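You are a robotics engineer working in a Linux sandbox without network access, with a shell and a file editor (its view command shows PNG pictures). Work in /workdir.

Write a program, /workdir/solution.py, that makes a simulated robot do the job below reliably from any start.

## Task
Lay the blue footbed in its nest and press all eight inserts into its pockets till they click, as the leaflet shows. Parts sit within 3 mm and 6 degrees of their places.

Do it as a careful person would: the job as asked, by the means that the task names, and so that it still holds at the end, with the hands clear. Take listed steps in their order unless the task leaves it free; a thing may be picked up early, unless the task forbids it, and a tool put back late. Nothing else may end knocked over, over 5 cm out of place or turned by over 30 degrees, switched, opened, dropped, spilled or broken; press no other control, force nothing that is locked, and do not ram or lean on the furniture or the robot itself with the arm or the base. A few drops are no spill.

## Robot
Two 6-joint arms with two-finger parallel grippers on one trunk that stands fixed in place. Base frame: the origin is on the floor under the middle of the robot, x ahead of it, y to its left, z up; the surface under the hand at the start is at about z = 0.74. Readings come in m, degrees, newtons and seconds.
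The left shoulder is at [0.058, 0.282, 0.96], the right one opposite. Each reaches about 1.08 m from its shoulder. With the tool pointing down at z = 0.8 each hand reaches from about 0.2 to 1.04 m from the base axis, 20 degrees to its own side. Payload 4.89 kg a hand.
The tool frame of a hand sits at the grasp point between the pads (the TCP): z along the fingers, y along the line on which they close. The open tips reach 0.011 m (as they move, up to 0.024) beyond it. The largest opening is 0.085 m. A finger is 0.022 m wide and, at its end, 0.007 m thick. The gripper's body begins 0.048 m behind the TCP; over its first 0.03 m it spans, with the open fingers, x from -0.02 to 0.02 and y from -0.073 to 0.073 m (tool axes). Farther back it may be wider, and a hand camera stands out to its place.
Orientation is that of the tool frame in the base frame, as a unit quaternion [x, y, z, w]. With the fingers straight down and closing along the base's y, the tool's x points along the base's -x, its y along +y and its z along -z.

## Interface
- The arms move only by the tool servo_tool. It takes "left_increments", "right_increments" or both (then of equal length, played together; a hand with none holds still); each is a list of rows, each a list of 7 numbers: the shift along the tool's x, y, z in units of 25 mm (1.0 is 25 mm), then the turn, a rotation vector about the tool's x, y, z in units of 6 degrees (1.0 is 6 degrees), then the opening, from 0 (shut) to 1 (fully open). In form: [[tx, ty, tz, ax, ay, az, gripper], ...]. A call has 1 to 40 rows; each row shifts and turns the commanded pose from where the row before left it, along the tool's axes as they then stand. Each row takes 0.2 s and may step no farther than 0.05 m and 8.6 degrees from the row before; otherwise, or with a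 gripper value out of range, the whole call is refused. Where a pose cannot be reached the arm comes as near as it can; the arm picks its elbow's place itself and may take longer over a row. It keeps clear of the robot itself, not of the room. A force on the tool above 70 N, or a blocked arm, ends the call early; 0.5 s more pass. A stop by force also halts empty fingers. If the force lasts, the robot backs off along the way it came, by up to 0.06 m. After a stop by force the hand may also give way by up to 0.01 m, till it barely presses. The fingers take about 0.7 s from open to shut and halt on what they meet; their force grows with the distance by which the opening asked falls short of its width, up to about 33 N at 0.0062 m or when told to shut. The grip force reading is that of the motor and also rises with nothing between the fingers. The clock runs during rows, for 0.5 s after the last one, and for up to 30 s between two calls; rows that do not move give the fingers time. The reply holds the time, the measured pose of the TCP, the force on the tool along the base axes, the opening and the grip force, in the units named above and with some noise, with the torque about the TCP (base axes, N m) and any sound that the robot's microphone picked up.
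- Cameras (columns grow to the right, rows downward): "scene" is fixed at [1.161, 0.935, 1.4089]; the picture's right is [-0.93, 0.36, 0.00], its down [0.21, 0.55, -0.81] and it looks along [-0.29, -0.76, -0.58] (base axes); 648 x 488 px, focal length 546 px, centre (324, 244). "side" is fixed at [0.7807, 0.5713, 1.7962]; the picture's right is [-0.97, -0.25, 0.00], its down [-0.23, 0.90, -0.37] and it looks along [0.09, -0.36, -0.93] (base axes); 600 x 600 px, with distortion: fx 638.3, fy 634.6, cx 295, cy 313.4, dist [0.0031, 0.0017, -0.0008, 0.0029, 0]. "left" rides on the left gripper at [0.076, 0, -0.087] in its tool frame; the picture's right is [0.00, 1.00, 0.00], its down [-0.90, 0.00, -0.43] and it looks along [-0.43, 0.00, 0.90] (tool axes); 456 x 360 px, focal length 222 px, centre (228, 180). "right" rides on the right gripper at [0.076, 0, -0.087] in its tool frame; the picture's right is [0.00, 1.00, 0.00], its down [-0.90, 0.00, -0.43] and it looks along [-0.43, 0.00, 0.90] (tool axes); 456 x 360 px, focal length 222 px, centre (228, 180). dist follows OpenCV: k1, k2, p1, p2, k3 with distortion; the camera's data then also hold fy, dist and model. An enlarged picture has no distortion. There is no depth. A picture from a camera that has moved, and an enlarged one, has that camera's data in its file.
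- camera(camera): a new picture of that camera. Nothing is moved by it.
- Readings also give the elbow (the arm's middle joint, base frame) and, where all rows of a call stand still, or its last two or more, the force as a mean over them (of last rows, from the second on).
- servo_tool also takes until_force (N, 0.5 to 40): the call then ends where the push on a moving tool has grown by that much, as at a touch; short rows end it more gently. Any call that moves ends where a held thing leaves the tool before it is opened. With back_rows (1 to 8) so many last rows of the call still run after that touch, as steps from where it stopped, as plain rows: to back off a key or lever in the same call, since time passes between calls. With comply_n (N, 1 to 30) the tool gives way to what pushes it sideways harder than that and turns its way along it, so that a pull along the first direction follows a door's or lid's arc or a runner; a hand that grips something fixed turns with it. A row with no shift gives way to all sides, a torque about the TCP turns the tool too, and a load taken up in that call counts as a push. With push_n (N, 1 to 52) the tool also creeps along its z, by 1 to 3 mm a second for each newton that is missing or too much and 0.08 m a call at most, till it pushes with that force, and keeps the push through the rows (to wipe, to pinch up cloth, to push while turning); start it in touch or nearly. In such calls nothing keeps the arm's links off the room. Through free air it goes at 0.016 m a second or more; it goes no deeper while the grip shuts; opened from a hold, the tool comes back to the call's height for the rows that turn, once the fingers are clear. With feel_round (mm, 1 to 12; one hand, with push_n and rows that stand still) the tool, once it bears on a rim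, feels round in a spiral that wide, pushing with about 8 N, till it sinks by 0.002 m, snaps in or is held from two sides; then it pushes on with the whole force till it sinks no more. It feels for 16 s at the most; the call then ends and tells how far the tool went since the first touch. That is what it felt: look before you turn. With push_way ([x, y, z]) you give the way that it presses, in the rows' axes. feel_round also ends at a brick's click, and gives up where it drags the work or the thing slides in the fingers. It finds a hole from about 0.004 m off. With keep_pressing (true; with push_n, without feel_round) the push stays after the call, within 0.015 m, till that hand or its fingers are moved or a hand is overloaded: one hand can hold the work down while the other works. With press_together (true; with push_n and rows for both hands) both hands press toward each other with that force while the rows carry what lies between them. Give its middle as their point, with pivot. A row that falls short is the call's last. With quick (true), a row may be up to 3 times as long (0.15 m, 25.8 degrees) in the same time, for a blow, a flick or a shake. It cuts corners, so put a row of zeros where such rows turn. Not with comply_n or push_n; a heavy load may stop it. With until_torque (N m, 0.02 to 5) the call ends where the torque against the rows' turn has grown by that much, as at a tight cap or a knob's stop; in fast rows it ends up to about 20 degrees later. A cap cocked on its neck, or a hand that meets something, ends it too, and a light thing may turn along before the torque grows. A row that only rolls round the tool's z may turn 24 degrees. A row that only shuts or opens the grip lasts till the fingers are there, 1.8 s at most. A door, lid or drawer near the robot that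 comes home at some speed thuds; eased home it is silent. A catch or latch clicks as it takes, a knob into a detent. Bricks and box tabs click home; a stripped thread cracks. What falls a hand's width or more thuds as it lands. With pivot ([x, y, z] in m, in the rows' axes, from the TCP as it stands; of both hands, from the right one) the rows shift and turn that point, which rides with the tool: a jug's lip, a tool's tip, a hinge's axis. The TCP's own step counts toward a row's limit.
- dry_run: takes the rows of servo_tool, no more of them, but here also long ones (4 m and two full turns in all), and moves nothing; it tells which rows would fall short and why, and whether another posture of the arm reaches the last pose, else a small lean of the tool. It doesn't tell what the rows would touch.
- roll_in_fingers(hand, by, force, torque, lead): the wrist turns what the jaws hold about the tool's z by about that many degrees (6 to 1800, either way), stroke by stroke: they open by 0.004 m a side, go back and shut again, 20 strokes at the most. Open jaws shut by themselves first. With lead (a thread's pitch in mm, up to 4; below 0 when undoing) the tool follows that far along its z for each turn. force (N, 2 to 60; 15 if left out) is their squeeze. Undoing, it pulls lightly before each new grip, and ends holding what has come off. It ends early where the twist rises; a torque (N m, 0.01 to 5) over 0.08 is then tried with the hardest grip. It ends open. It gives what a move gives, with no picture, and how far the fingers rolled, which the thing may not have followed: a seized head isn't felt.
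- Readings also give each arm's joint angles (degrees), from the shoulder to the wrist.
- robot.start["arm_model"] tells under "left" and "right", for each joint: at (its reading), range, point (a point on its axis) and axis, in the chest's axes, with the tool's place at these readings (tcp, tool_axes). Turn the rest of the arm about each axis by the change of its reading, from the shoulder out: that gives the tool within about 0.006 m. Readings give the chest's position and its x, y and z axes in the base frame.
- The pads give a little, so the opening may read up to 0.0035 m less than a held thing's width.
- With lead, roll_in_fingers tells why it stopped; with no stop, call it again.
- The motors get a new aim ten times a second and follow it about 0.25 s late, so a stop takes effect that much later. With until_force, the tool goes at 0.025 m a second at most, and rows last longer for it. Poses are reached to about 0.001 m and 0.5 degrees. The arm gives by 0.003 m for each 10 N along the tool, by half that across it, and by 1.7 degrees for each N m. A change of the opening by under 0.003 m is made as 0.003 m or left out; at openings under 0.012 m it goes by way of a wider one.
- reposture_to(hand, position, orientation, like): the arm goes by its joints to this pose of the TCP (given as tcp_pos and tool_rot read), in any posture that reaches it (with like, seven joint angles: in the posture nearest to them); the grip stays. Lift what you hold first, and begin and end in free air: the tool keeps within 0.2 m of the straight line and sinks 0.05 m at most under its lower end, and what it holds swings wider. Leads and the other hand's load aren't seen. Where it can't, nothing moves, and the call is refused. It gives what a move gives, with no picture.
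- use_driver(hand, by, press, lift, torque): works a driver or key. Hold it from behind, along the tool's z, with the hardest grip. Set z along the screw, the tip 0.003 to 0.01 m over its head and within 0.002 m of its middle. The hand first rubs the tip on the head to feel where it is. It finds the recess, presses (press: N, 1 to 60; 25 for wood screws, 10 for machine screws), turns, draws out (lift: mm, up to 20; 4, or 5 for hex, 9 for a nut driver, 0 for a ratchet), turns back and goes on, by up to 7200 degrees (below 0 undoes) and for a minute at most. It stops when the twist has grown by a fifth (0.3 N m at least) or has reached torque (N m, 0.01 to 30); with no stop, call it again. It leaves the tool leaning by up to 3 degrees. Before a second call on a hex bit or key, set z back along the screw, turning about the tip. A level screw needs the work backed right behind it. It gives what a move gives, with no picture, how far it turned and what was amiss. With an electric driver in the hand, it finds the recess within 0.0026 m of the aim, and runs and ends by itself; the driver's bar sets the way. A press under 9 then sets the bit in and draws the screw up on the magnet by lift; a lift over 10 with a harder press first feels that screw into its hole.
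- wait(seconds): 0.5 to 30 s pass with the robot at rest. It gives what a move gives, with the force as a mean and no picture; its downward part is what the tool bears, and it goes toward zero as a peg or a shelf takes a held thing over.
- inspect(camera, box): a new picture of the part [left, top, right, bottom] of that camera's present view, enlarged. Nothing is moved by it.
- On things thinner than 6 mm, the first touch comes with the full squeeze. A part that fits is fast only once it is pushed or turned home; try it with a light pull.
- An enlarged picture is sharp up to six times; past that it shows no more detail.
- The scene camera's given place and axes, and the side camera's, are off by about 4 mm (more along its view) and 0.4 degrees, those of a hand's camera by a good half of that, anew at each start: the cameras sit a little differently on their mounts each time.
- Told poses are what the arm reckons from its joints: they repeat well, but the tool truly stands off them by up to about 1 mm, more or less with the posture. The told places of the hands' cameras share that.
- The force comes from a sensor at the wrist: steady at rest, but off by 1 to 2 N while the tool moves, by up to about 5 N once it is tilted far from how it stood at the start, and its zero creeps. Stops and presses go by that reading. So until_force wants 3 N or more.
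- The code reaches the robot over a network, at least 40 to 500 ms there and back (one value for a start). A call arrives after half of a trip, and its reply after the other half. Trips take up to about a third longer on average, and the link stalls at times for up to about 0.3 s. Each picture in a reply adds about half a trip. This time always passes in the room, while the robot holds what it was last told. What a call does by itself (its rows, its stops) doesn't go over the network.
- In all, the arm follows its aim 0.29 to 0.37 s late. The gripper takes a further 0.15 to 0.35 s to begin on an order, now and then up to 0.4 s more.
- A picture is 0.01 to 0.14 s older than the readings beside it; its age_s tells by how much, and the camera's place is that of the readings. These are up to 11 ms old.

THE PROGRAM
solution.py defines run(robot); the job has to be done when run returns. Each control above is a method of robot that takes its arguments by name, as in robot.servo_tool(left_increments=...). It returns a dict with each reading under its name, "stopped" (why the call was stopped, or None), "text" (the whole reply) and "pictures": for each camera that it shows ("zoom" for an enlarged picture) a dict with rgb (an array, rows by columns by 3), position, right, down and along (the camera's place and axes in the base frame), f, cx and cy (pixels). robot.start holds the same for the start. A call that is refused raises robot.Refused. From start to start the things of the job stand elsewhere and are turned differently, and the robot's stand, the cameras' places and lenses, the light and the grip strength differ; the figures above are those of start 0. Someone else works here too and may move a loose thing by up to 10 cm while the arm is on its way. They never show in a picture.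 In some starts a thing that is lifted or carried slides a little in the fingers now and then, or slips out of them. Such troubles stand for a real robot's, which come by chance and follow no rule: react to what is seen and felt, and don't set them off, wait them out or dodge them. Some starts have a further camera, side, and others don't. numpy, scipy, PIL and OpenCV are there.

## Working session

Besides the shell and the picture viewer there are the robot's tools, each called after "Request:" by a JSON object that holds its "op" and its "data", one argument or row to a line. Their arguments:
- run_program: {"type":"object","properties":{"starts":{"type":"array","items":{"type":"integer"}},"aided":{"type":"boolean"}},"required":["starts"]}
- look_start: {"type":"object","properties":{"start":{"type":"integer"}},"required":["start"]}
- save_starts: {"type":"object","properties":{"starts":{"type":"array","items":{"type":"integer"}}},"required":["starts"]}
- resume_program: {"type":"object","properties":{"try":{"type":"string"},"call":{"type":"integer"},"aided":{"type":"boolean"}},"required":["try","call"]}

Start 0 reads:
time: 0.0
left_tcp_pos: [0.5348, 0.2789, 1.0037]
left_tool_rot: [0.001, 1.0, -0.001, 0.001]
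left_wrist_force: [0.0, 0.0, 0.0]
left_ft_torque: [0.0, 0.0, 0.0]
left_opening: 0.085
left_grip_force: 0.1
left_joint angles: [0.8, 1.4, 0.0, 109.5, 110.9, 89.9, 0.7]
left_elbow: [0.0701, 0.4131, 1.3849]
right_tcp_pos: [0.5424, -0.1413, 1.0574]
right_tool_rot: [0.0, 1.0, 0.0, 0.0]
right_wrist_force: [0.0, 0.0, 0.0]
right_ft_torque: [0.0, 0.0, 0.0]
right_opening: 0.085
right_grip_force: 0.0
right_joint angles: [16.1, 7.7, 0.0, 94.3, 102.0, 90.0, 16.1]
right_elbow: [0.1129, -0.3971, 1.381]
chest position: [-0.0, -0.0, 0.96]
chest axes: [[1.0, 0.0, 0.0], [0.0, 1.0, 0.0], [0.0, 0.0, 1.0]]
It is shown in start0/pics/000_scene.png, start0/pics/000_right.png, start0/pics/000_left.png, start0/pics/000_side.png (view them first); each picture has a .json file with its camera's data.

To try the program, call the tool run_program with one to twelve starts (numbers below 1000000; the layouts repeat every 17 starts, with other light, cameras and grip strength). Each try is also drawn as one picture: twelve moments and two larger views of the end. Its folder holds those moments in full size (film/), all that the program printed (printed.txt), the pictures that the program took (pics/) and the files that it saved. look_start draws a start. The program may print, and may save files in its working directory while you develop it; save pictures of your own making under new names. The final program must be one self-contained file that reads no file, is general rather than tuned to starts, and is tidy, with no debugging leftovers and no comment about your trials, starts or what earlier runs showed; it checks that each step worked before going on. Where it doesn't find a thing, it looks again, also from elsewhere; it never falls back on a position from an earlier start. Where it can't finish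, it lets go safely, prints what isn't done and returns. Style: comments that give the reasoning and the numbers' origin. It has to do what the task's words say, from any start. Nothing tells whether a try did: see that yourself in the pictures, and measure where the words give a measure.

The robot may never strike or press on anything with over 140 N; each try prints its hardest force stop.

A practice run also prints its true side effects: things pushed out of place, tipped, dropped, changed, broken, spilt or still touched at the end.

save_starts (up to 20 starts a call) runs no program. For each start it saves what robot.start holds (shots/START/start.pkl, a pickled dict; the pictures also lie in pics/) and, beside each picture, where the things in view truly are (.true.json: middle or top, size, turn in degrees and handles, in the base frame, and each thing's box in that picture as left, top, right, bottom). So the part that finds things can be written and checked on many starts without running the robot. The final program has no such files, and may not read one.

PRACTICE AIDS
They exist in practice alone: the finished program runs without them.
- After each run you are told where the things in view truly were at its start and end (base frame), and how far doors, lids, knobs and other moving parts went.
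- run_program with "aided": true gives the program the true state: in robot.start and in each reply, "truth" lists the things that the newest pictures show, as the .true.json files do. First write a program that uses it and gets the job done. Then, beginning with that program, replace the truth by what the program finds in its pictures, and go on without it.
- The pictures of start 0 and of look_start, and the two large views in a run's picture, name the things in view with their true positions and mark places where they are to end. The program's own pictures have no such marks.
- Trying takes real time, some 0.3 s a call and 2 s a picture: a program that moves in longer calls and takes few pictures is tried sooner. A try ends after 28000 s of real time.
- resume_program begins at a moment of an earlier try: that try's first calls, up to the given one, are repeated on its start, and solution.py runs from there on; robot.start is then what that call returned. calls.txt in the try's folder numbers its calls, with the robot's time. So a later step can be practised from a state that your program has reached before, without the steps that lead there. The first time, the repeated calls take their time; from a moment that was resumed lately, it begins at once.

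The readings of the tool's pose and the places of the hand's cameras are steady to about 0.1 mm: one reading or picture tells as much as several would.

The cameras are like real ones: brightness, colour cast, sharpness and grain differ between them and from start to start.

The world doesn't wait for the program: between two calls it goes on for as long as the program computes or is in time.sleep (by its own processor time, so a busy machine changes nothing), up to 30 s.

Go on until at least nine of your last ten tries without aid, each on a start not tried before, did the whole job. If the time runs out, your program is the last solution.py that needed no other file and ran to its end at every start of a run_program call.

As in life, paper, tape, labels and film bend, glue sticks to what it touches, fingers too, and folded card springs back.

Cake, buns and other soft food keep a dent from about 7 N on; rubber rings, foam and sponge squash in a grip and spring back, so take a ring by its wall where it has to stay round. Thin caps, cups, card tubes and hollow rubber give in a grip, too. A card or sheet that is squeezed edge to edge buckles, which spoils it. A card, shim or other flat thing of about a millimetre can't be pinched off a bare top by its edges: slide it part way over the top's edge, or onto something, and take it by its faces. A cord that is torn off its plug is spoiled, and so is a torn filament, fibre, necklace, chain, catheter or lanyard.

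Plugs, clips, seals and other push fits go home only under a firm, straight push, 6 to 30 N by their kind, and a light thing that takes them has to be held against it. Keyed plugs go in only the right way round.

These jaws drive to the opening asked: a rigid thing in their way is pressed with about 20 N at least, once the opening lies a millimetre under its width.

```bash
cd /workdir; ls -laR . | head -50; cat start0/pics/*.json; nproc; free -g; python3 -c "import cv2, scipy, numpy; print(cv2.__version__, scipy.__version__, numpy.__version__)"
```

```text
.:
total 16
drwxr-xr-x  4 agent agent 4096 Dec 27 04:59 .
drwxr-xr-x 22 root  root  4096 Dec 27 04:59 ..
drwxr-xr-x  2 agent agent 4096 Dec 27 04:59 pics
drwxr-xr-x  3 agent agent 4096 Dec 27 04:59 start0

./pics:
total 8
drwxr-xr-x 2 agent agent 4096 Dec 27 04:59 .
drwxr-xr-x 4 agent agent 4096 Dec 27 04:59 ..

./start0:
total 12
drwxr-xr-x 3 agent agent 4096 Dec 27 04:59 .
drwxr-xr-x 4 agent agent 4096 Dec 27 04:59 ..
drwxr-xr-x 2 agent agent 4096 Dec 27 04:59 pics

./start0/pics:
total 1424
drwxr-xr-x 2 agent agent   4096 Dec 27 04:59 .
drwxr-xr-x 3 agent agent   4096 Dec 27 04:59 ..
-rw-r--r-- 1 agent agent    196 Jan  1  1970 000_left.json
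-rw-r--r-- 1 agent agent 242814 Jan  1  1970 000_left.png
-rw-r--r-- 1 agent agent    192 Jan  1  1970 000_right.json
-rw-r--r-- 1 agent agent 217164 Jan  1  1970 000_right.png
-rw-r--r-- 1 agent agent    194 Jan  1  1970 000_scene.json
-rw-r--r-- 1 agent agent 483683 Jan  1  1970 000_scene.png
-rw-r--r-- 1 agent agent    277 Jan  1  1970 000_side.json
-rw-r--r-- 1 agent agent 478789 Jan  1  1970 000_side.png
{"position": [0.4596, 0.2793, 1.0907], "right": [0.0017, 1.0, 0.0001], "down": [0.9023, -0.0016, 0.4312], "along": [0.4312, -0.0007, -0.9023], "f": 222.5, "cx": 228.0, "cy": 180.0, "age_s": 0.032}{"position": [0.4665, -0.1415, 1.1449], "right": [0.0, 1.0, 0.002], "down": [0.9028, -0.0009, 0.4301], "along": [0.4301, 0.0018, -0.9028], "f": 222.5, "cx": 228.0, "cy": 180.0, "age_s": 0.042}{"position": [1.161, 0.935, 1.4089], "right": [-0.9347, 0.3556, 0.0], "down": [0.2073, 0.545, -0.8124], "along": [-0.2888, -0.7593, -0.5831], "f": 546.3, "cx": 324.0, "cy": 244.0, "age_s": 0.05}{"position": [0.7807, 0.5713, 1.7962], "right": [-0.9679, -0.2514, 0.0], "down": [-0.2336, 0.8996, -0.3689], "along": [0.0927, -0.3571, -0.9295], "f": 638.3, "cx": 295.0, "cy": 313.4, "fy": 634.6, "dist": [0.0031, 0.0017, -0.0008, 0.0029, 0], "model": "radial", "age_s": 0.019}2
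               total        used        free      shared  buff/cache   available
Mem:               3           0           3           0           0           3
Swap:              0           0           0
4.12.0 1.16.1 2.3.5
```

View /workdir/start0/pics/000_scene.png

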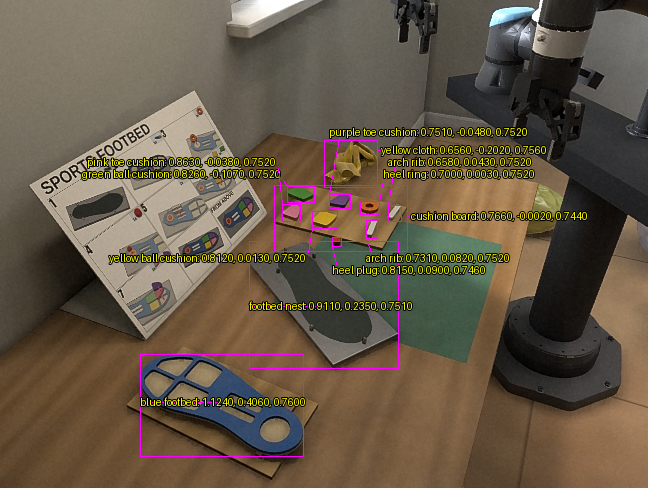

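View /workdir/start0/pics/000_side.png

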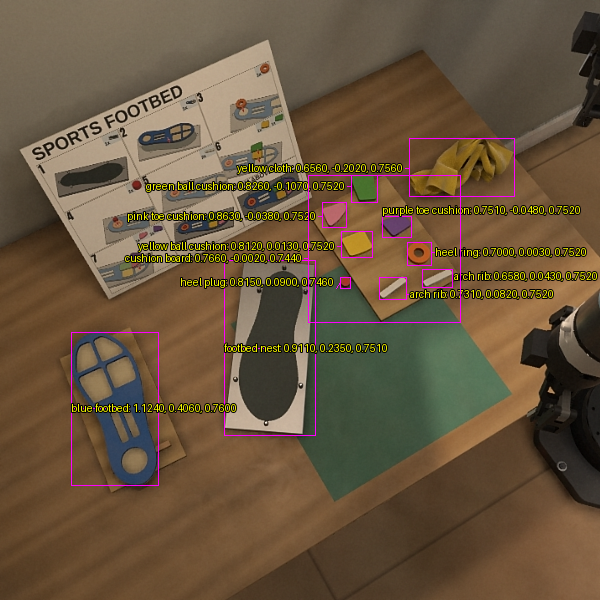

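View /workdir/start0/pics/000_left.png

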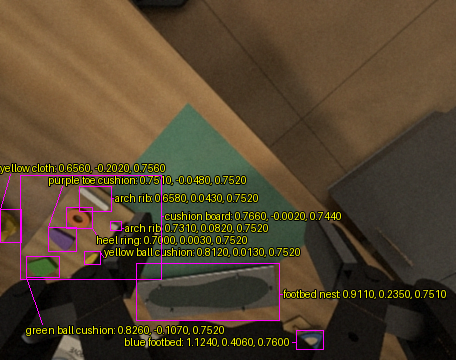

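View /workdir/start0/pics/000_right.png

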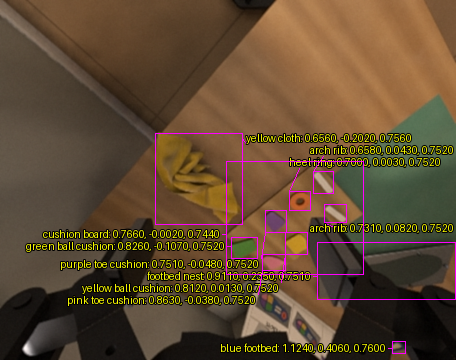

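Request:
{"op": "save_starts", "data": {
  "starts": [0,1,2,3,4,5,6,7,8,9,10,11,12,13,14,15,16]
}}

```text
shots/0: start.pkl, pics/000_scene.true.json, pics/000_right.true.json, pics/000_left.true.json, pics/000_side.true.json
shots/1: start.pkl, pics/000_scene.true.json, pics/000_right.true.json, pics/000_left.true.json, pics/000_side.true.json
shots/2: start.pkl, pics/000_scene.true.json, pics/000_right.true.json, pics/000_left.true.json, pics/000_side.true.json
shots/3: start.pkl, pics/000_scene.true.json, pics/000_right.true.json, pics/000_left.true.json, pics/000_side.true.json
shots/4: start.pkl, pics/000_scene.true.json, pics/000_right.true.json, pics/000_left.true.json, pics/000_side.true.json
shots/5: start.pkl, pics/000_scene.true.json, pics/000_right.true.json, pics/000_left.true.json, pics/000_side.true.json
shots/6: start.pkl, pics/000_scene.true.json, pics/000_right.true.json, pics/000_left.true.json, pics/000_side.true.json
shots/7: start.pkl, pics/000_scene.true.json, pics/000_right.true.json, pics/000_left.true.json, pics/000_side.true.json
shots/8: start.pkl, pics/000_scene.true.json, pics/000_right.true.json, pics/000_left.true.json, pics/000_side.true.json
shots/9: start.pkl, pics/000_scene.true.json, pics/000_right.true.json, pics/000_left.true.json, pics/000_side.true.json
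shots/10: start.pkl, pics/000_scene.true.json, pics/000_right.true.json, pics/000_left.true.json, pics/000_side.true.json
shots/11: start.pkl, pics/000_scene.true.json, pics/000_right.true.json, pics/000_left.true.json, pics/000_side.true.json
shots/12: start.pkl, pics/000_scene.true.json, pics/000_right.true.json, pics/000_left.true.json, pics/000_side.true.json
shots/13: start.pkl, pics/000_scene.true.json, pics/000_right.true.json, pics/000_left.true.json, pics/000_side.true.json
shots/14: start.pkl, pics/000_scene.true.json, pics/000_right.true.json, pics/000_left.true.json, pics/000_side.true.json
shots/15: start.pkl, pics/000_scene.true.json, pics/000_right.true.json, pics/000_left.true.json, pics/000_side.true.json
shots/16: start.pkl, pics/000_scene.true.json, pics/000_right.true.json, pics/000_left.true.json, pics/000_side.true.json
```

```bash
cd /workdir; ls -R shots/0 shots/1; cat shots/0/pics/000_scene.true.json; python3 -c "
import pickle
s=pickle.load(open('shots/0/start.pkl','rb'))
for k,v in s.items():
    if k=='pictures':
        for c,p in v.items(): print(c,{a:(b if a!='rgb' else b.shape) for a,b in p.items()})
    else: print(k,repr(v))
"
```

```text
shots/0:
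pics
start.pkl

shots/0/pics:
000_left.json
000_left.png
000_left.true.json
000_right.json
000_right.png
000_right.true.json
000_scene.json
000_scene.png
000_scene.true.json
000_side.json
000_side.png
000_side.true.json

shots/1:
pics
start.pkl

shots/1/pics:
000_left.json
000_left.png
000_left.true.json
000_right.json
000_right.png
000_right.true.json
000_scene.json
000_scene.png
000_scene.true.json
000_side.json
000_side.png
000_side.true.json
{"time_s": 0.0, "things": [{"name": "footbed nest", "centre": [0.911, 0.235, 0.751], "size": [0.31, 0.13, 0.023], "yaw": 100.0, "tilt": 0, "foot_top_z": [0.74, 0.763], "box": [249, 241, 398, 368]}, {"name": "blue footbed", "centre": [1.124, 0.406, 0.76], "size": [0.275, 0.101, 0.009], "yaw": -48.0, "tilt": 0, "foot_top_z": [0.756, 0.765], "box": [140, 354, 303, 456]}, {"name": "heel ring", "centre": [0.7, 0.003, 0.752], "size": [0.04, 0.04, 0.009], "yaw": -135.0, "tilt": 0, "foot_top_z": [0.748, 0.757], "box": [360, 201, 379, 214]}, {"name": "arch rib", "centre": [0.731, 0.082, 0.752], "size": [0.056, 0.012, 0.009], "yaw": 52.0, "tilt": 0, "foot_top_z": [0.748, 0.757], "box": [366, 220, 377, 238]}, {"name": "arch rib", "centre": [0.658, 0.043, 0.752], "size": [0.056, 0.012, 0.009], "yaw": -138.0, "tilt": 0, "foot_top_z": [0.748, 0.757], "box": [388, 205, 401, 221]}, {"name": "green ball cushion", "centre": [0.826, -0.107, 0.752], "size": [0.054, 0.042, 0.009], "yaw": -70.0, "tilt": 0, "foot_top_z": [0.748, 0.757], "box": [287, 186, 314, 202]}, {"name": "yellow ball cushion", "centre": [0.812, 0.013, 0.752], "size": [0.046, 0.041, 0.009], "yaw": -141.0, "tilt": 0, "foot_top_z": [0.748, 0.757], "box": [312, 211, 337, 228]}, {"name": "purple toe cushion", "centre": [0.751, -0.048, 0.752], "size": [0.045, 0.037, 0.009], "yaw": -130.0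, "tilt": 0, "foot_top_z": [0.748, 0.757], "box": [329, 194, 350, 208]}, {"name": "pink toe cushion", "centre": [0.863, -0.038, 0.752], "size": [0.045, 0.039, 0.009], "yaw": -144.0, "tilt": 0, "foot_top_z": [0.748, 0.757], "box": [282, 204, 300, 221]}, {"name": "heel plug", "centre": [0.815, 0.09, 0.746], "size": [0.018, 0.018, 0.012], "yaw": 1.0, "tilt": 0, "foot_top_z": [0.74, 0.752], "box": [332, 237, 341, 246]}, {"name": "yellow cloth", "centre": [0.656, -0.202, 0.756], "corners": [[0.561, -0.271, 0.741], [0.625, -0.282, 0.744], [0.749, -0.148, 0.765], [0.716, -0.115, 0.761]], "top_z": 0.796, "own_corners": [[0.622, -0.174, 0.759], [0.561, -0.271, 0.741], [0.658, -0.136, 0.751], [0.731, -0.177, 0.745]], "lies_open": 0.23, "box": [324, 140, 377, 187]}, {"name": "cushion board", "centre": [0.766, -0.002, 0.744], "size": [0.17, 0.25, 0.008], "yaw": -135.0, "tilt": 0, "foot_top_z": [0.74, 0.748], "box": [274, 185, 407, 251]}]}stopped None
text 'time: 0.0\nleft_tcp_pos: [0.5348, 0.2789, 1.0037]\nleft_tool_rot: [0.001, 1.0, -0.001, 0.001]\nleft_wrist_force: [0.0, 0.0, 0.0]\nleft_ft_torque: [0.0, 0.0, 0.0]\nleft_opening: 0.085\nleft_grip_force: 0.1\nleft_joint angles: [0.8, 1.4, 0.0, 109.5, 110.9, 89.9, 0.7]\nleft_elbow: [0.0701, 0.4131, 1.3849]\nright_tcp_pos: [0.5424, -0.1413, 1.0574]\nright_tool_rot: [0.0, 1.0, 0.0, 0.0]\nright_wrist_force: [0.0, 0.0, 0.0]\nright_ft_torque: [0.0, 0.0, 0.0]\nright_opening: 0.085\nright_grip_force: 0.0\nright_joint angles: [16.1, 7.7, 0.0, 94.3, 102.0, 90.0, 16.1]\nright_elbow: [0.1129, -0.3971, 1.381]\nchest position: [-0.0, -0.0, 0.96]\nchest axes: [[1.0, 0.0, 0.0], [0.0, 1.0, 0.0], [0.0, 0.0, 1.0]]'
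time 0.0
left_tcp_pos [0.5348, 0.2789, 1.0037]
left_tool_rot [0.001, 1.0, -0.001, 0.001]
left_wrist_force [0.0, 0.0, 0.0]
left_ft_torque [0.0, 0.0, 0.0]
left_opening 0.085
left_grip_force 0.1
left_joint angles [0.8, 1.4, 0.0, 109.5, 110.9, 89.9, 0.7]
left_elbow [0.0701, 0.4131, 1.3849]
right_tcp_pos [0.5424, -0.1413, 1.0574]
right_tool_rot [0.0, 1.0, 0.0, 0.0]
right_wrist_force [0.0, 0.0, 0.0]
right_ft_torque [0.0, 0.0, 0.0]
right_opening 0.085
right_grip_force 0.0
right_joint angles [16.1, 7.7, 0.0, 94.3, 102.0, 90.0, 16.1]
right_elbow [0.1129, -0.3971, 1.381]
chest position [-0.0, -0.0, 0.96]
chest axes [[1.0, 0.0, 0.0], [0.0, 1.0, 0.0], [0.0, 0.0, 1.0]]
scene {'position': array([1.161 , 0.935 , 1.4089]), 'right': array([-0.9347,  0.3556,  0.    ]), 'down': array([ 0.2073,  0.545 , -0.8124]), 'along': array([-0.2888, -0.7593, -0.5831]), 'f': 546.3, 'cx': 324.0, 'cy': 244.0, 'age_s': 0.05, 'rgb': (488, 648, 3)}
right {'position': array([ 0.4665, -0.1415,  1.1449]), 'right': array([0.   , 1.   , 0.002]), 'down': array([ 9.028e-01, -9.000e-04,  4.301e-01]), 'along': array([ 0.4301,  0.0018, -0.9028]), 'f': 222.5, 'cx': 228.0, 'cy': 180.0, 'age_s': 0.042, 'rgb': (360, 456, 3)}
left {'position': array([0.4596, 0.2793, 1.0907]), 'right': array([1.7e-03, 1.0e+00, 1.0e-04]), 'down': array([ 0.9023, -0.0016,  0.4312]), 'along': array([ 4.312e-01, -7.000e-04, -9.023e-01]), 'f': 222.5, 'cx': 228.0, 'cy': 180.0, 'age_s': 0.032, 'rgb': (360, 456, 3)}
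side {'position': array([0.7807, 0.5713, 1.7962]), 'right': array([-0.9679, -0.2514,  0.    ]), 'down': array([-0.2336,  0.8996, -0.3689]), 'along': array([ 0.0927, -0.3571, -0.9295]), 'f': 638.3, 'cx': 295.0, 'cy': 313.4, 'fy': 634.6, 'dist': array([ 0.0031,  0.0017, -0.0008,  0.0029,  0.    ]), 'model': 'radial', 'age_s': 0.019, 'rgb': (600, 600, 3)}
arm_model {'left': {'at': [0.8, 1.36, 0.0, 109.48, 110.9, 89.92, 0.71], 'range': [[-170.0, 170.0], [-95.0, 112.0], [0.0, 0.0], [2.0, 164.0], [-66.0, 273.0], [-170.0, 170.0], [-175.0, 175.0]], 'point': [[0.06, 0.42, 0.0], [0.0581, 0.282, 0.0], [0.0581, 0.282, 0.0], [0.07, 0.4129, 0.4249], [0.4363, 0.4077, 0.2854], [0.4345, 0.2808, 0.2854], [0.5346, 0.2792, 0.1855]], 'axis': [[0.0, 0.0, -1.0], [0.014, 0.9999, 0.0], [0.0, 0.0, 0.0], [0.014, 0.9999, 0.0], [-0.014, -0.9999, 0.0], [0.9999, -0.014, 0.001], [-0.001, 0.0014, 1.0]], 'slides': [False, False, False, False, False, False, False], 'tcp': [0.5348, 0.279, 0.0435], 'tool_axes': [[-1.0, 0.0016, -0.001], [0.0016, 1.0, -0.0014], [0.001, -0.0014, -1.0]]}, 'right': {'at': [16.08, 7.71, 0.0, 94.31, 102.03, 89.98, 16.06], 'range': [[-170.0, 170.0], [-95.0, 112.0], [0.0, 0.0], [2.0, 164.0], [-66.0, 273.0], [-170.0, 170.0], [-175.0, 175.0]], 'point': [[0.06, -0.42, 0.0], [0.0218, -0.2874, 0.0], [0.0218, -0.2874, 0.0], [0.1129, -0.3975, 0.4212], [0.4813, -0.2913, 0.3395], [0.4461, -0.1693, 0.3395], [0.5422, -0.1415, 0.2395]], 'axis': [[0.0, 0.0, 1.0], [-0.277, 0.9609, 0.0], [0.0, 0.0, 0.0], [-0.277, 0.9609, 0.0], [0.277, -0.9609, 0.0], [-0.9609, -0.277, -0.0001], [0.0, 0.0004, -1.0]], 'slides': [False, False, False, False, False, False, False], 'tcp': [0.5422, -0.1415, 0.0975], 'tool_axes': [[-1.0, -0.0003, 0.0], [-0.0003, 1.0, 0.0004], [0.0, 0.0004, -1.0]]}}
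```

```bash
cd /workdir; cat > lsstarts.py <<'E'
import pickle, json, glob, sys, numpy as np
for i in map(int,sys.argv[1:]):
    s=pickle.load(open(f'shots/{i}/start.pkl','rb'))
    th={}
    for f in sorted(glob.glob(f'shots/{i}/pics/*.true.json')):
        for t in json.load(open(f))['things']:
            th[(t['name'],tuple(t['centre']))]=t
    print('== start',i, list(s['pictures']), 'L',s['left_tcp_pos'],'R',s['right_tcp_pos'],'chest',s['chest position'], 'scene',s['pictures']['scene']['position'], s['pictures']['scene']['rgb'].shape, s['pictures']['scene']['f'], s['pictures']['left']['rgb'].shape, s['pictures']['left']['f'])
    for k,t in sorted(th.items()):
        print('   ',t['name'],t['centre'],t.get('size'),t.get('yaw'),t.get('foot_top_z'))
E
python3 lsstarts.py 1 2 3 4 5 6
python3 - <<'E'
import cv2, numpy as np
for k,rng in enumerate([range(0,6),range(6,12),range(12,17)]):
    ims=[cv2.resize(cv2.imread(f'shots/{i}/pics/000_scene.png'),(648,488)) for i in rng]
    while len(ims)<6: ims.append(np.zeros_like(ims[0]))
    cv2.imwrite(f'/tmp/m{k}.png',np.vstack([np.hstack(ims[:3]),np.hstack(ims[3:])]))
E
```

```text
== start 1 ['scene', 'right', 'left', 'side'] L [0.5319, 0.3775, 1.0177] R [0.5535, -0.0906, 0.9906] chest [0.0002, -0.0001, 0.9599] scene [ 0.1011 -0.0885  1.4943] (488, 648, 3) 670.4 (360, 456, 3) 222.5
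    arch rib [0.588, 0.114, 0.752] [0.056, 0.012, 0.009] -138.0 [0.748, 0.757]
    arch rib [0.644, 0.214, 0.75] [0.056, 0.012, 0.009] 124.0 [0.74, 0.76]
    blue footbed [1.079, 0.482, 0.76] [0.275, 0.101, 0.009] -68.0 [0.756, 0.765]
    cushion board [0.695, 0.069, 0.744] [0.17, 0.25, 0.008] -135.0 [0.74, 0.748]
    footbed nest [0.778, 0.281, 0.751] [0.31, 0.13, 0.023] 140.0 [0.74, 0.763]
    green ball cushion [0.733, -0.039, 0.752] [0.054, 0.042, 0.009] -37.0 [0.748, 0.757]
    heel plug [0.779, 0.02, 0.754] [0.018, 0.018, 0.012] -173.0 [0.748, 0.76]
    heel ring [0.646, 0.1, 0.752] [0.04, 0.04, 0.009] -156.0 [0.748, 0.757]
    pink toe cushion [0.818, 0.06, 0.752] [0.045, 0.039, 0.009] 45.0 [0.748, 0.757]
    purple toe cushion [0.68, 0.023, 0.752] [0.045, 0.037, 0.009] -130.0 [0.748, 0.757]
    yellow ball cushion [0.744, 0.109, 0.752] [0.046, 0.041, 0.009] 14.0 [0.748, 0.757]
    yellow cloth [0.585, -0.131, 0.756] None None None
== start 2 ['scene', 'right', 'left', 'side'] L [0.5222, 0.3516, 1.0556] R [0.5364, -0.1626, 1.0515] chest [-0.0001, 0.0, 0.9599] scene [1.1962 0.9332 1.3754] (488, 648, 3) 597.6 (360, 456, 3) 222.5
    arch rib [0.612, 0.036, 0.75] [0.056, 0.012, 0.009] -77.0 [0.739, 0.761]
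    arch rib [0.664, 0.123, 0.744] [0.056, 0.012, 0.009] -159.0 [0.74, 0.749]
    blue footbed [1.107, 0.361, 0.76] [0.275, 0.101, 0.009] -53.0 [0.756, 0.765]
    cushion board [0.73, -0.037, 0.744] [0.17, 0.25, 0.008] -135.0 [0.74, 0.748]
    footbed nest [0.892, 0.221, 0.751] [0.31, 0.13, 0.023] 166.0 [0.74, 0.763]
    green ball cushion [0.819, -0.144, 0.75] [0.054, 0.042, 0.009] -84.0 [0.739, 0.761]
    heel plug [0.893, -0.053, 0.746] [0.018, 0.018, 0.012] -86.0 [0.74, 0.752]
    heel ring [0.864, -0.01, 0.744] [0.04, 0.04, 0.009] -38.0 [0.74, 0.749]
    pink toe cushion [0.731, 0.048, 0.752] [0.045, 0.039, 0.009] -167.0 [0.748, 0.757]
    purple toe cushion [0.716, -0.083, 0.752] [0.045, 0.037, 0.009] -130.0 [0.748, 0.757]
    yellow ball cushion [0.8, -0.05, 0.752] [0.046, 0.041, 0.009] -35.0 [0.748, 0.757]
    yellow cloth [0.621, -0.237, 0.756] None None None
== start 3 ['scene', 'right', 'left', 'side'] L [0.5673, 0.3343, 1.0107] R [0.5919, -0.1264, 0.9989] chest [-0.0, 0.0001, 0.9598] scene [0.1994 0.081  1.6177] (488, 648, 3) 670.4 (360, 456, 3) 222.5
    arch rib [0.658, 0.043, 0.752] [0.056, 0.012, 0.009] -138.0 [0.748, 0.757]
    arch rib [0.713, 0.135, 0.75] [0.056, 0.012, 0.009] -108.0 [0.739, 0.76]
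    blue footbed [1.122, 0.411, 0.76] [0.275, 0.101, 0.009] -17.0 [0.756, 0.765]
    cushion board [0.766, -0.002, 0.744] [0.17, 0.25, 0.008] -135.0 [0.74, 0.748]
    footbed nest [0.906, 0.204, 0.751] [0.31, 0.13, 0.023] 117.0 [0.74, 0.763]
    green ball cushion [0.802, -0.099, 0.752] [0.054, 0.042, 0.009] -127.0 [0.748, 0.757]
    heel plug [0.795, 0.076, 0.754] [0.018, 0.018, 0.012] 126.0 [0.748, 0.76]
    heel ring [0.733, 0.035, 0.752] [0.04, 0.04, 0.009] -115.0 [0.748, 0.757]
    pink toe cushion [0.863, -0.038, 0.752] [0.045, 0.039, 0.009] -144.0 [0.748, 0.757]
    purple toe cushion [0.751, -0.048, 0.752] [0.045, 0.037, 0.009] -130.0 [0.748, 0.757]
    yellow ball cushion [0.849, 0.043, 0.751] [0.046, 0.041, 0.009] 59.0 [0.739, 0.763]
    yellow cloth [0.656, -0.202, 0.756] None None None
== start 4 ['scene', 'right', 'left', 'side'] L [0.6107, 0.4975, 1.0519] R [0.5569, -0.0643, 1.0857] chest [0.0001, -0.0001, 0.9603] scene [0.9398 0.9694 1.6244] (488, 648, 3) 535.8 (360, 456, 3) 222.5
    arch rib [0.571, 0.128, 0.751] [0.056, 0.012, 0.009] 8.0 [0.739, 0.763]
    arch rib [0.683, 0.266, 0.744] [0.056, 0.012, 0.009] -58.0 [0.74, 0.749]
    blue footbed [1.116, 0.471, 0.76] [0.275, 0.101, 0.009] -57.0 [0.756, 0.765]
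    cushion board [0.695, 0.069, 0.744] [0.17, 0.25, 0.008] -135.0 [0.74, 0.748]
    footbed nest [0.861, 0.284, 0.751] [0.31, 0.13, 0.023] -135.0 [0.74, 0.763]
    green ball cushion [0.722, -0.022, 0.752] [0.054, 0.042, 0.009] -128.0 [0.748, 0.757]
    heel plug [0.73, 0.166, 0.749] [0.018, 0.018, 0.012] 149.0 [0.738, 0.761]
    heel ring [0.656, 0.099, 0.752] [0.04, 0.04, 0.009] 49.0 [0.748, 0.757]
    pink toe cushion [0.792, 0.033, 0.752] [0.045, 0.039, 0.009] -144.0 [0.748, 0.757]
    purple toe cushion [0.68, 0.023, 0.752] [0.045, 0.037, 0.009] -130.0 [0.748, 0.757]
    yellow ball cushion [0.741, 0.083, 0.752] [0.046, 0.041, 0.009] -141.0 [0.748, 0.757]
    yellow cloth [0.585, -0.131, 0.756] None None None
== start 5 ['scene', 'right', 'left', 'side'] L [0.6171, 0.2342, 1.0082] R [0.5863, -0.1541, 1.0767] chest [-0.0, 0.0001, 0.9601] scene [0.8388 0.8223 1.6096] (488, 648, 3) 579.2 (360, 456, 3) 222.5
    arch rib [0.623, 0.008, 0.752] [0.056, 0.012, 0.009] -138.0 [0.748, 0.757]
    arch rib [0.681, 0.099, 0.751] [0.056, 0.012, 0.009] 134.0 [0.74, 0.762]
    blue footbed [1.088, 0.335, 0.76] [0.275, 0.101, 0.009] -69.0 [0.756, 0.765]
    cushion board [0.73, -0.037, 0.744] [0.17, 0.25, 0.008] -135.0 [0.74, 0.748]
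    footbed nest [0.865, 0.193, 0.751] [0.31, 0.13, 0.023] -32.0 [0.74, 0.763]
    green ball cushion [0.793, -0.169, 0.75] [0.054, 0.042, 0.009] 175.0 [0.738, 0.762]
    heel plug [0.725, 0.028, 0.754] [0.018, 0.018, 0.012] -135.0 [0.748, 0.76]
    heel ring [0.665, -0.033, 0.752] [0.04, 0.04, 0.009] -135.0 [0.748, 0.757]
    pink toe cushion [0.822, -0.087, 0.752] [0.045, 0.039, 0.009] 88.0 [0.748, 0.757]
    purple toe cushion [0.716, -0.083, 0.752] [0.045, 0.037, 0.009] -130.0 [0.748, 0.757]
    yellow ball cushion [0.769, -0.04, 0.752] [0.046, 0.041, 0.009] -120.0 [0.748, 0.757]
    yellow cloth [0.621, -0.237, 0.756] None None None
== start 6 ['scene', 'right', 'left', 'side'] L [0.6341, 0.2768, 1.0213] R [0.696, -0.3147, 1.0225] chest [-0.0001, 0.0, 0.9599] scene [0.0282 0.0703 1.4658] (488, 648, 3) 576.3 (360, 456, 3) 222.5
    arch rib [0.616, 0.121, 0.744] [0.056, 0.012, 0.009] 16.0 [0.74, 0.749]
    arch rib [0.623, 0.008, 0.752] [0.056, 0.012, 0.009] -138.0 [0.748, 0.757]
    blue footbed [1.091, 0.361, 0.76] [0.275, 0.101, 0.009] -52.0 [0.756, 0.765]
    cushion board [0.73, -0.037, 0.744] [0.17, 0.25, 0.008] -135.0 [0.74, 0.748]
    footbed nest [0.879, 0.219, 0.751] [0.31, 0.13, 0.023] -79.0 [0.74, 0.763]
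    green ball cushion [0.785, -0.164, 0.752] [0.054, 0.042, 0.009] 138.0 [0.739, 0.764]
    heel plug [0.765, 0.072, 0.746] [0.018, 0.018, 0.012] 28.0 [0.74, 0.752]
    heel ring [0.665, -0.033, 0.752] [0.04, 0.04, 0.009] -135.0 [0.748, 0.757]
    pink toe cushion [0.802, -0.086, 0.752] [0.045, 0.039, 0.009] 47.0 [0.748, 0.757]
    purple toe cushion [0.716, -0.083, 0.752] [0.045, 0.037, 0.009] -130.0 [0.748, 0.757]
    yellow ball cushion [0.862, -0.06, 0.752] [0.046, 0.041, 0.009] -57.0 [0.748, 0.757]
    yellow cloth [0.621, -0.237, 0.756] None None None
```

View /tmp/m0.png

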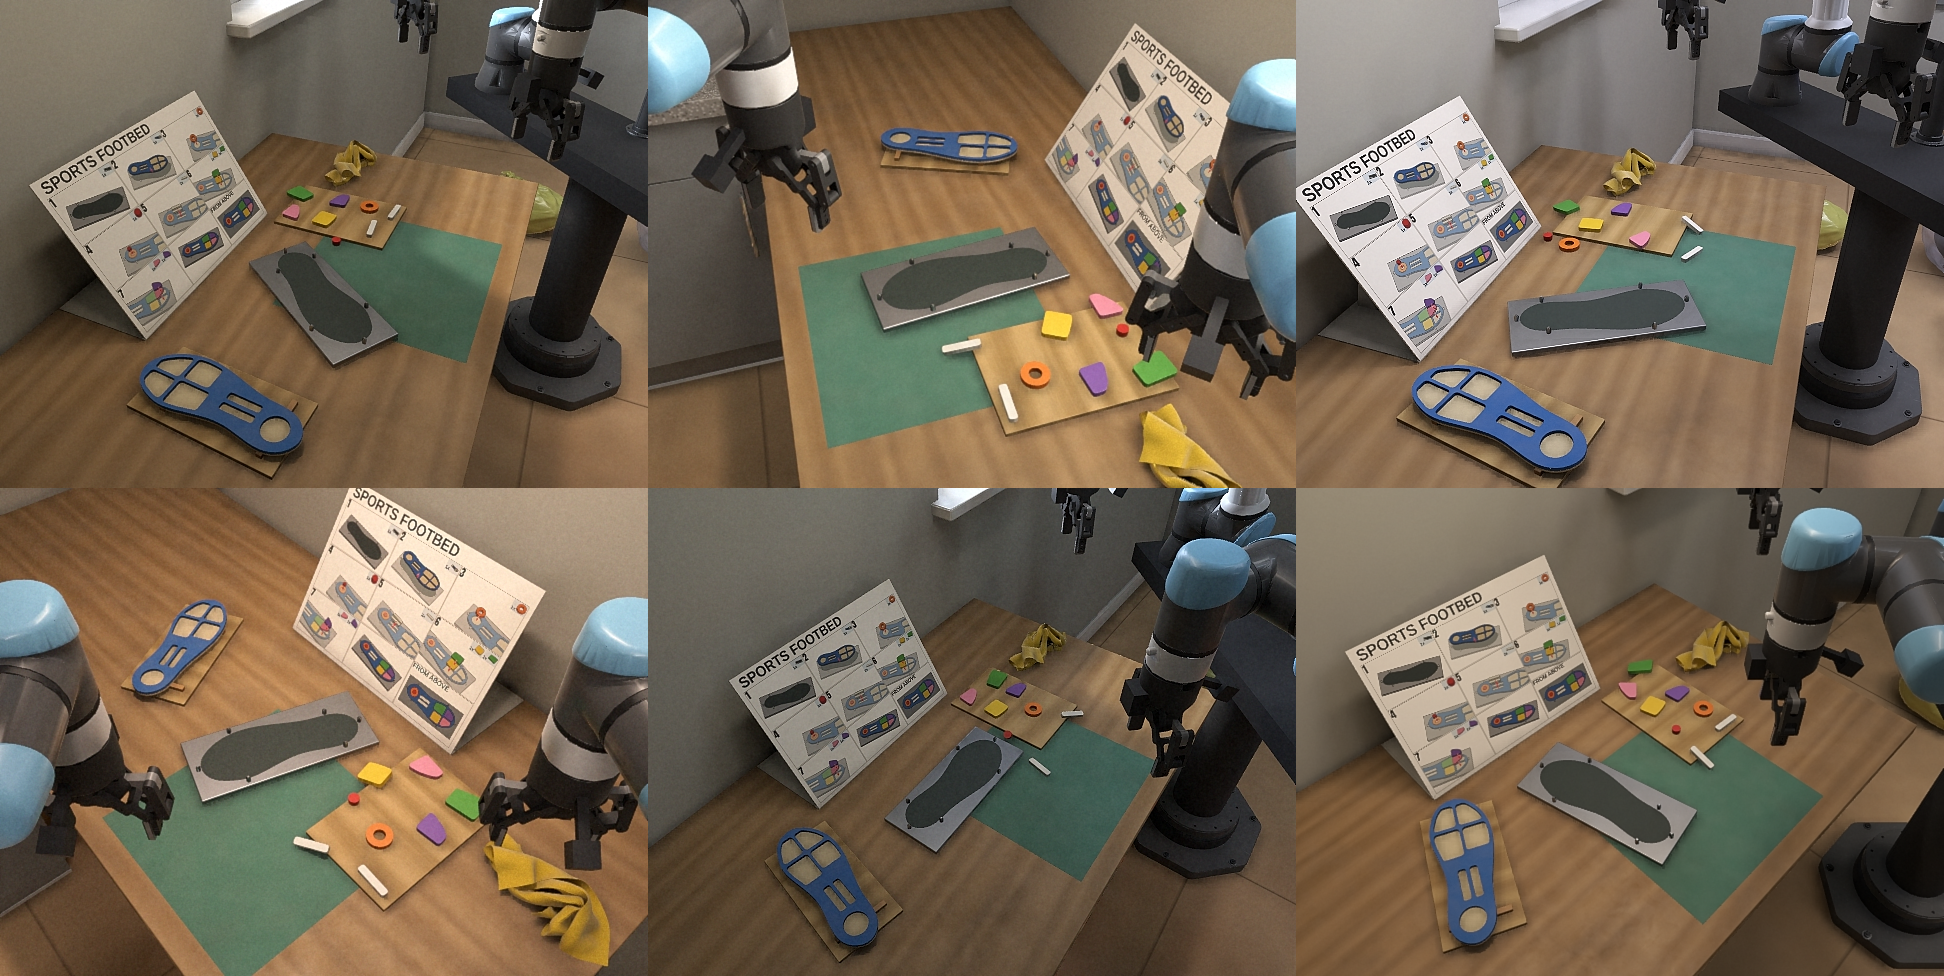

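View /tmp/m1.png

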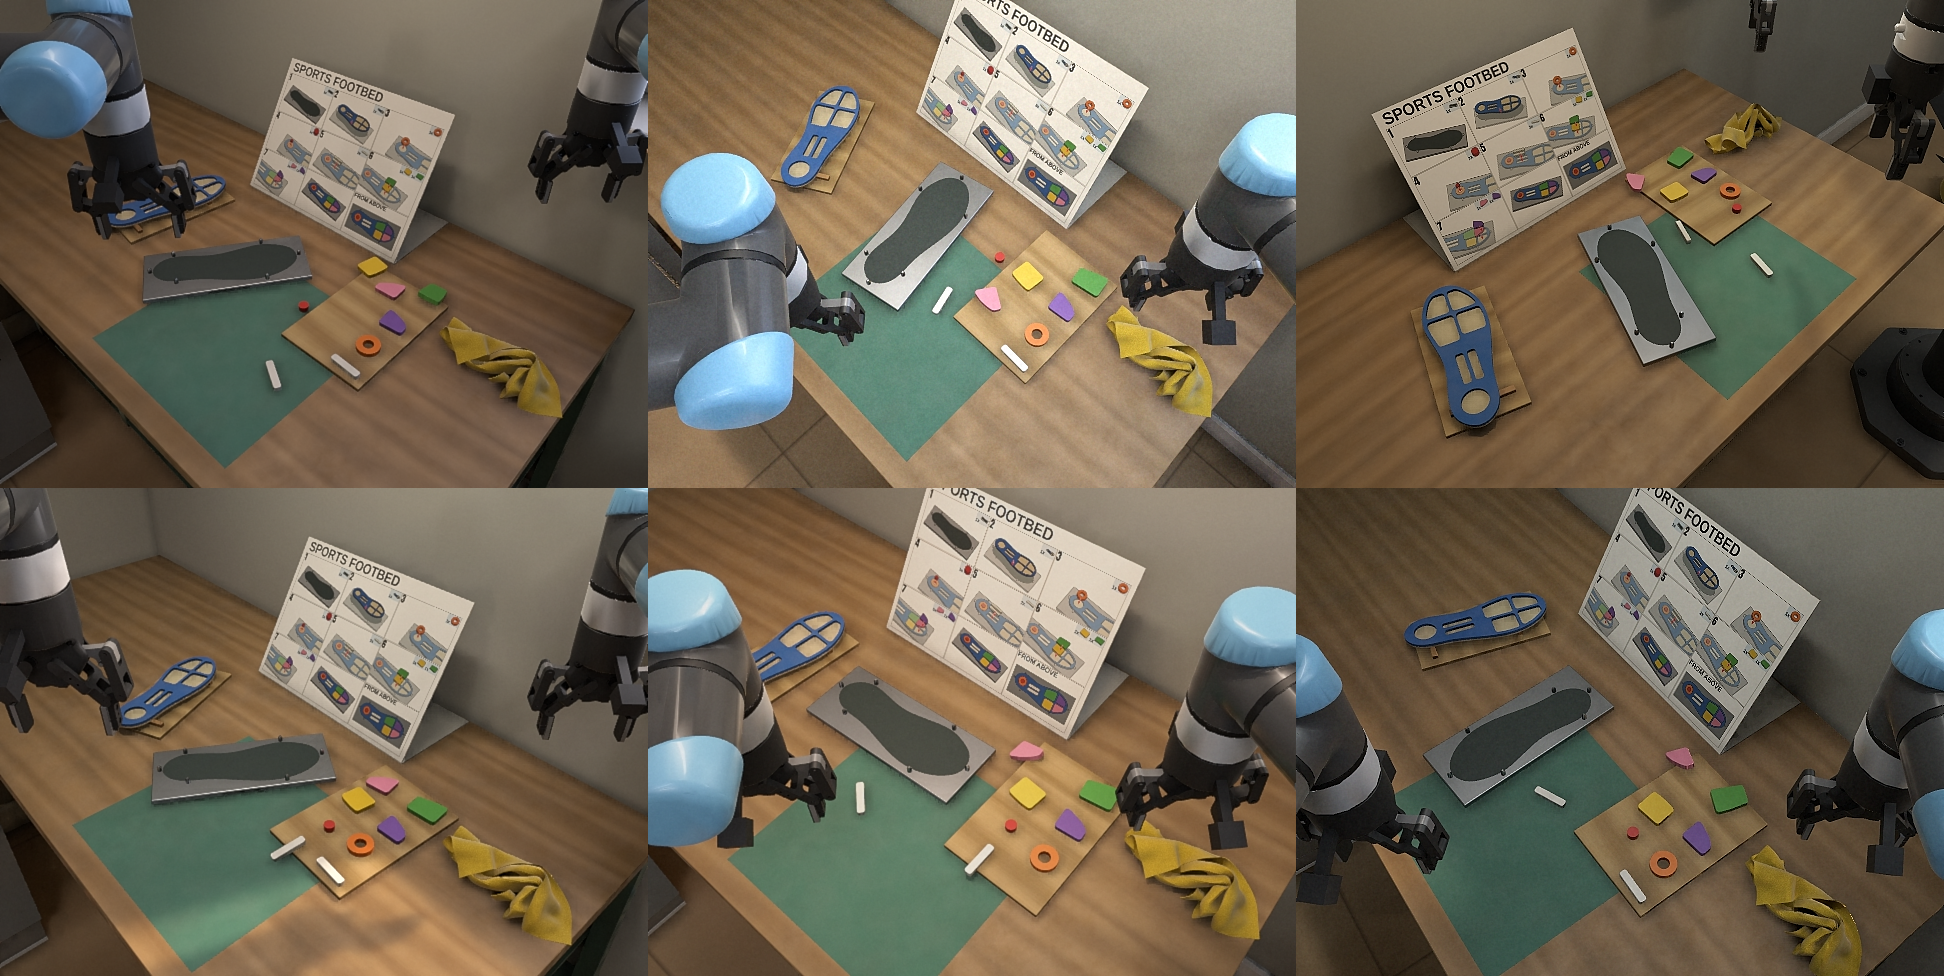

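View /tmp/m2.png

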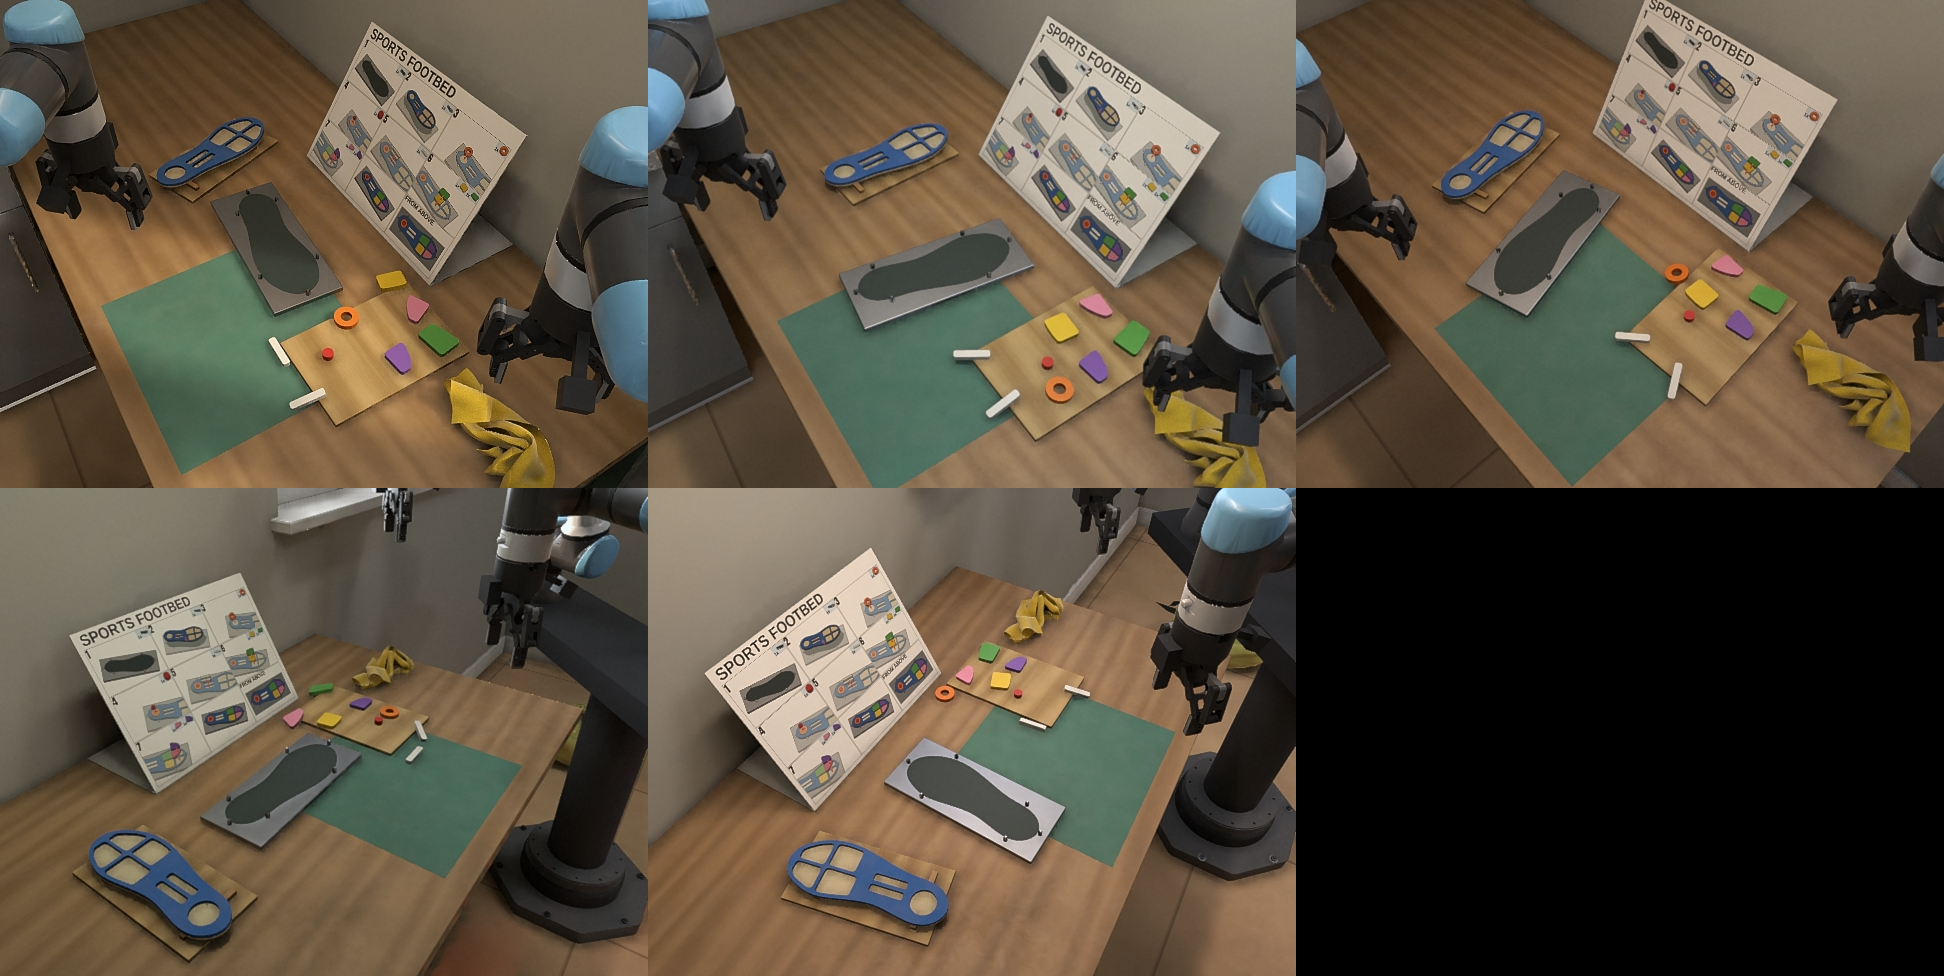

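```bash
cd /workdir; cat > lsstarts.py <<'E'
import pickle, json, glob, sys, numpy as np
for i in map(int,sys.argv[1:]):
    s=pickle.load(open(f'shots/{i}/start.pkl','rb'))
    th={}
    for f in sorted(glob.glob(f'shots/{i}/pics/*.true.json')):
        for t in json.load(open(f))['things']:
            th[(t['name'],tuple(t['centre']))]=t
    print('== start',i, len(s['pictures']), 'scene',s['pictures']['scene']['position'], len(th))
    print('  '+'; '.join(f"{t['name'].replace(' cushion','')} {t['centre'][0]:.2f},{t['centre'][1]:.2f} y{t.get('yaw')} t{t.get('tilt')}" for k,t in sorted(th.items()) if t['name'] in('blue footbed','footbed nest','cushion board') or t.get('tilt',0)>0))
E
python3 lsstarts.py $(seq 0 16)
```

```text
== start 0 4 scene [1.161  0.935  1.4089] 12
  blue footbed 1.12,0.41 y-48.0 t0; cushion board 0.77,-0.00 y-135.0 t0; footbed nest 0.91,0.23 y100.0 t0
== start 1 4 scene [ 0.1011 -0.0885  1.4943] 12
  arch rib 0.64,0.21 y124.0 t12; blue footbed 1.08,0.48 y-68.0 t0; cushion board 0.69,0.07 y-135.0 t0; footbed nest 0.78,0.28 y140.0 t0
== start 2 4 scene [1.1962 0.9332 1.3754] 12
  arch rib 0.61,0.04 y-77.0 t13; blue footbed 1.11,0.36 y-53.0 t0; cushion board 0.73,-0.04 y-135.0 t0; footbed nest 0.89,0.22 y166.0 t0; green ball 0.82,-0.14 y-84.0 t11
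== start 3 4 scene [0.1994 0.081  1.6177] 12
  arch rib 0.71,0.14 y-108.0 t19; blue footbed 1.12,0.41 y-17.0 t0; cushion board 0.77,-0.00 y-135.0 t0; footbed nest 0.91,0.20 y117.0 t0; yellow ball 0.85,0.04 y59.0 t16
== start 4 4 scene [0.9398 0.9694 1.6244] 12
  arch rib 0.57,0.13 y8.0 t20; blue footbed 1.12,0.47 y-57.0 t0; cushion board 0.69,0.07 y-135.0 t0; footbed nest 0.86,0.28 y-135.0 t0; heel plug 0.73,0.17 y149.0 t35
== start 5 4 scene [0.8388 0.8223 1.6096] 12
  arch rib 0.68,0.10 y134.0 t14; blue footbed 1.09,0.34 y-69.0 t0; cushion board 0.73,-0.04 y-135.0 t0; footbed nest 0.86,0.19 y-32.0 t0; green ball 0.79,-0.17 y175.0 t12
== start 6 4 scene [0.0282 0.0703 1.4658] 12
  blue footbed 1.09,0.36 y-52.0 t0; cushion board 0.73,-0.04 y-135.0 t0; footbed nest 0.88,0.22 y-79.0 t0; green ball 0.79,-0.16 y138.0 t17
== start 7 4 scene [0.2557 0.1904 1.7032] 12
  blue footbed 1.07,0.49 y-16.0 t0; cushion board 0.69,0.07 y-135.0 t0; footbed nest 0.84,0.28 y-35.0 t0
== start 8 4 scene [0.8391 0.8926 1.5699] 12
  arch rib 0.77,0.08 y112.0 t90; blue footbed 1.12,0.37 y-63.0 t0; cushion board 0.73,-0.04 y-136.0 t0; footbed nest 0.84,0.21 y-65.0 t0
== start 9 4 scene [ 0.0212 -0.0086  1.4554] 12
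  arch rib 0.67,0.08 y120.0 t16; blue footbed 1.07,0.36 y-23.0 t0; cushion board 0.73,-0.04 y-138.0 t0; footbed nest 0.86,0.18 y-76.0 t0
== start 10 4 scene [0.1796 0.1411 1.6315] 12
  blue footbed 1.07,0.42 y-49.0 t0; cushion board 0.69,-0.00 y-135.0 t0; footbed nest 0.89,0.21 y-132.0 t0; pink toe 0.82,0.00 y-140.0 t18
== start 11 4 scene [ 0.2261 -0.0302  1.6667] 12
  blue footbed 1.11,0.38 y-59.0 t0; cushion board 0.73,-0.04 y-135.0 t0; footbed nest 0.88,0.24 y139.0 t0; pink toe 0.85,-0.04 y-160.0 t17
== start 12 4 scene [ 0.1075 -0.1096  1.6272] 12
  arch rib 0.61,0.04 y-55.0 t11; blue footbed 1.12,0.38 y-26.0 t0; cushion board 0.73,-0.04 y-135.0 t0; footbed nest 0.91,0.19 y-140.0 t0; yellow ball 0.87,-0.04 y-63.0 t13
== start 13 4 scene [ 0.1229 -0.0111  1.6152] 12
  arch rib 0.63,0.04 y-44.0 t14; blue footbed 1.13,0.36 y-41.0 t0; cushion board 0.73,-0.04 y-135.0 t0; footbed nest 0.86,0.20 y-52.0 t0
== start 14 4 scene [0.1948 0.1015 1.6621] 12
  arch rib 0.62,0.03 y167.0 t17; blue footbed 1.10,0.38 y-30.0 t0; cushion board 0.74,-0.03 y-131.0 t0; footbed nest 0.90,0.26 y152.0 t0; heel ring 0.82,0.03 y-77.0 t13
== start 15 4 scene [1.0008 1.1331 1.38  ] 12
  arch rib 0.62,0.19 y89.0 t15; blue footbed 1.12,0.52 y-46.0 t0; cushion board 0.73,0.10 y-135.0 t0; footbed nest 0.91,0.31 y-134.0 t0; green ball 0.79,-0.02 y-16.0 t13; pink toe 0.87,0.10 y-159.0 t15
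== start 16 4 scene [1.0532 0.8181 1.5975] 12
  arch rib 0.62,0.03 y156.0 t15; arch rib 0.74,0.10 y-40.0 t90; blue footbed 1.10,0.36 y-32.0 t0; cushion board 0.73,-0.04 y-135.0 t0; footbed nest 0.90,0.23 y-47.0 t0
```

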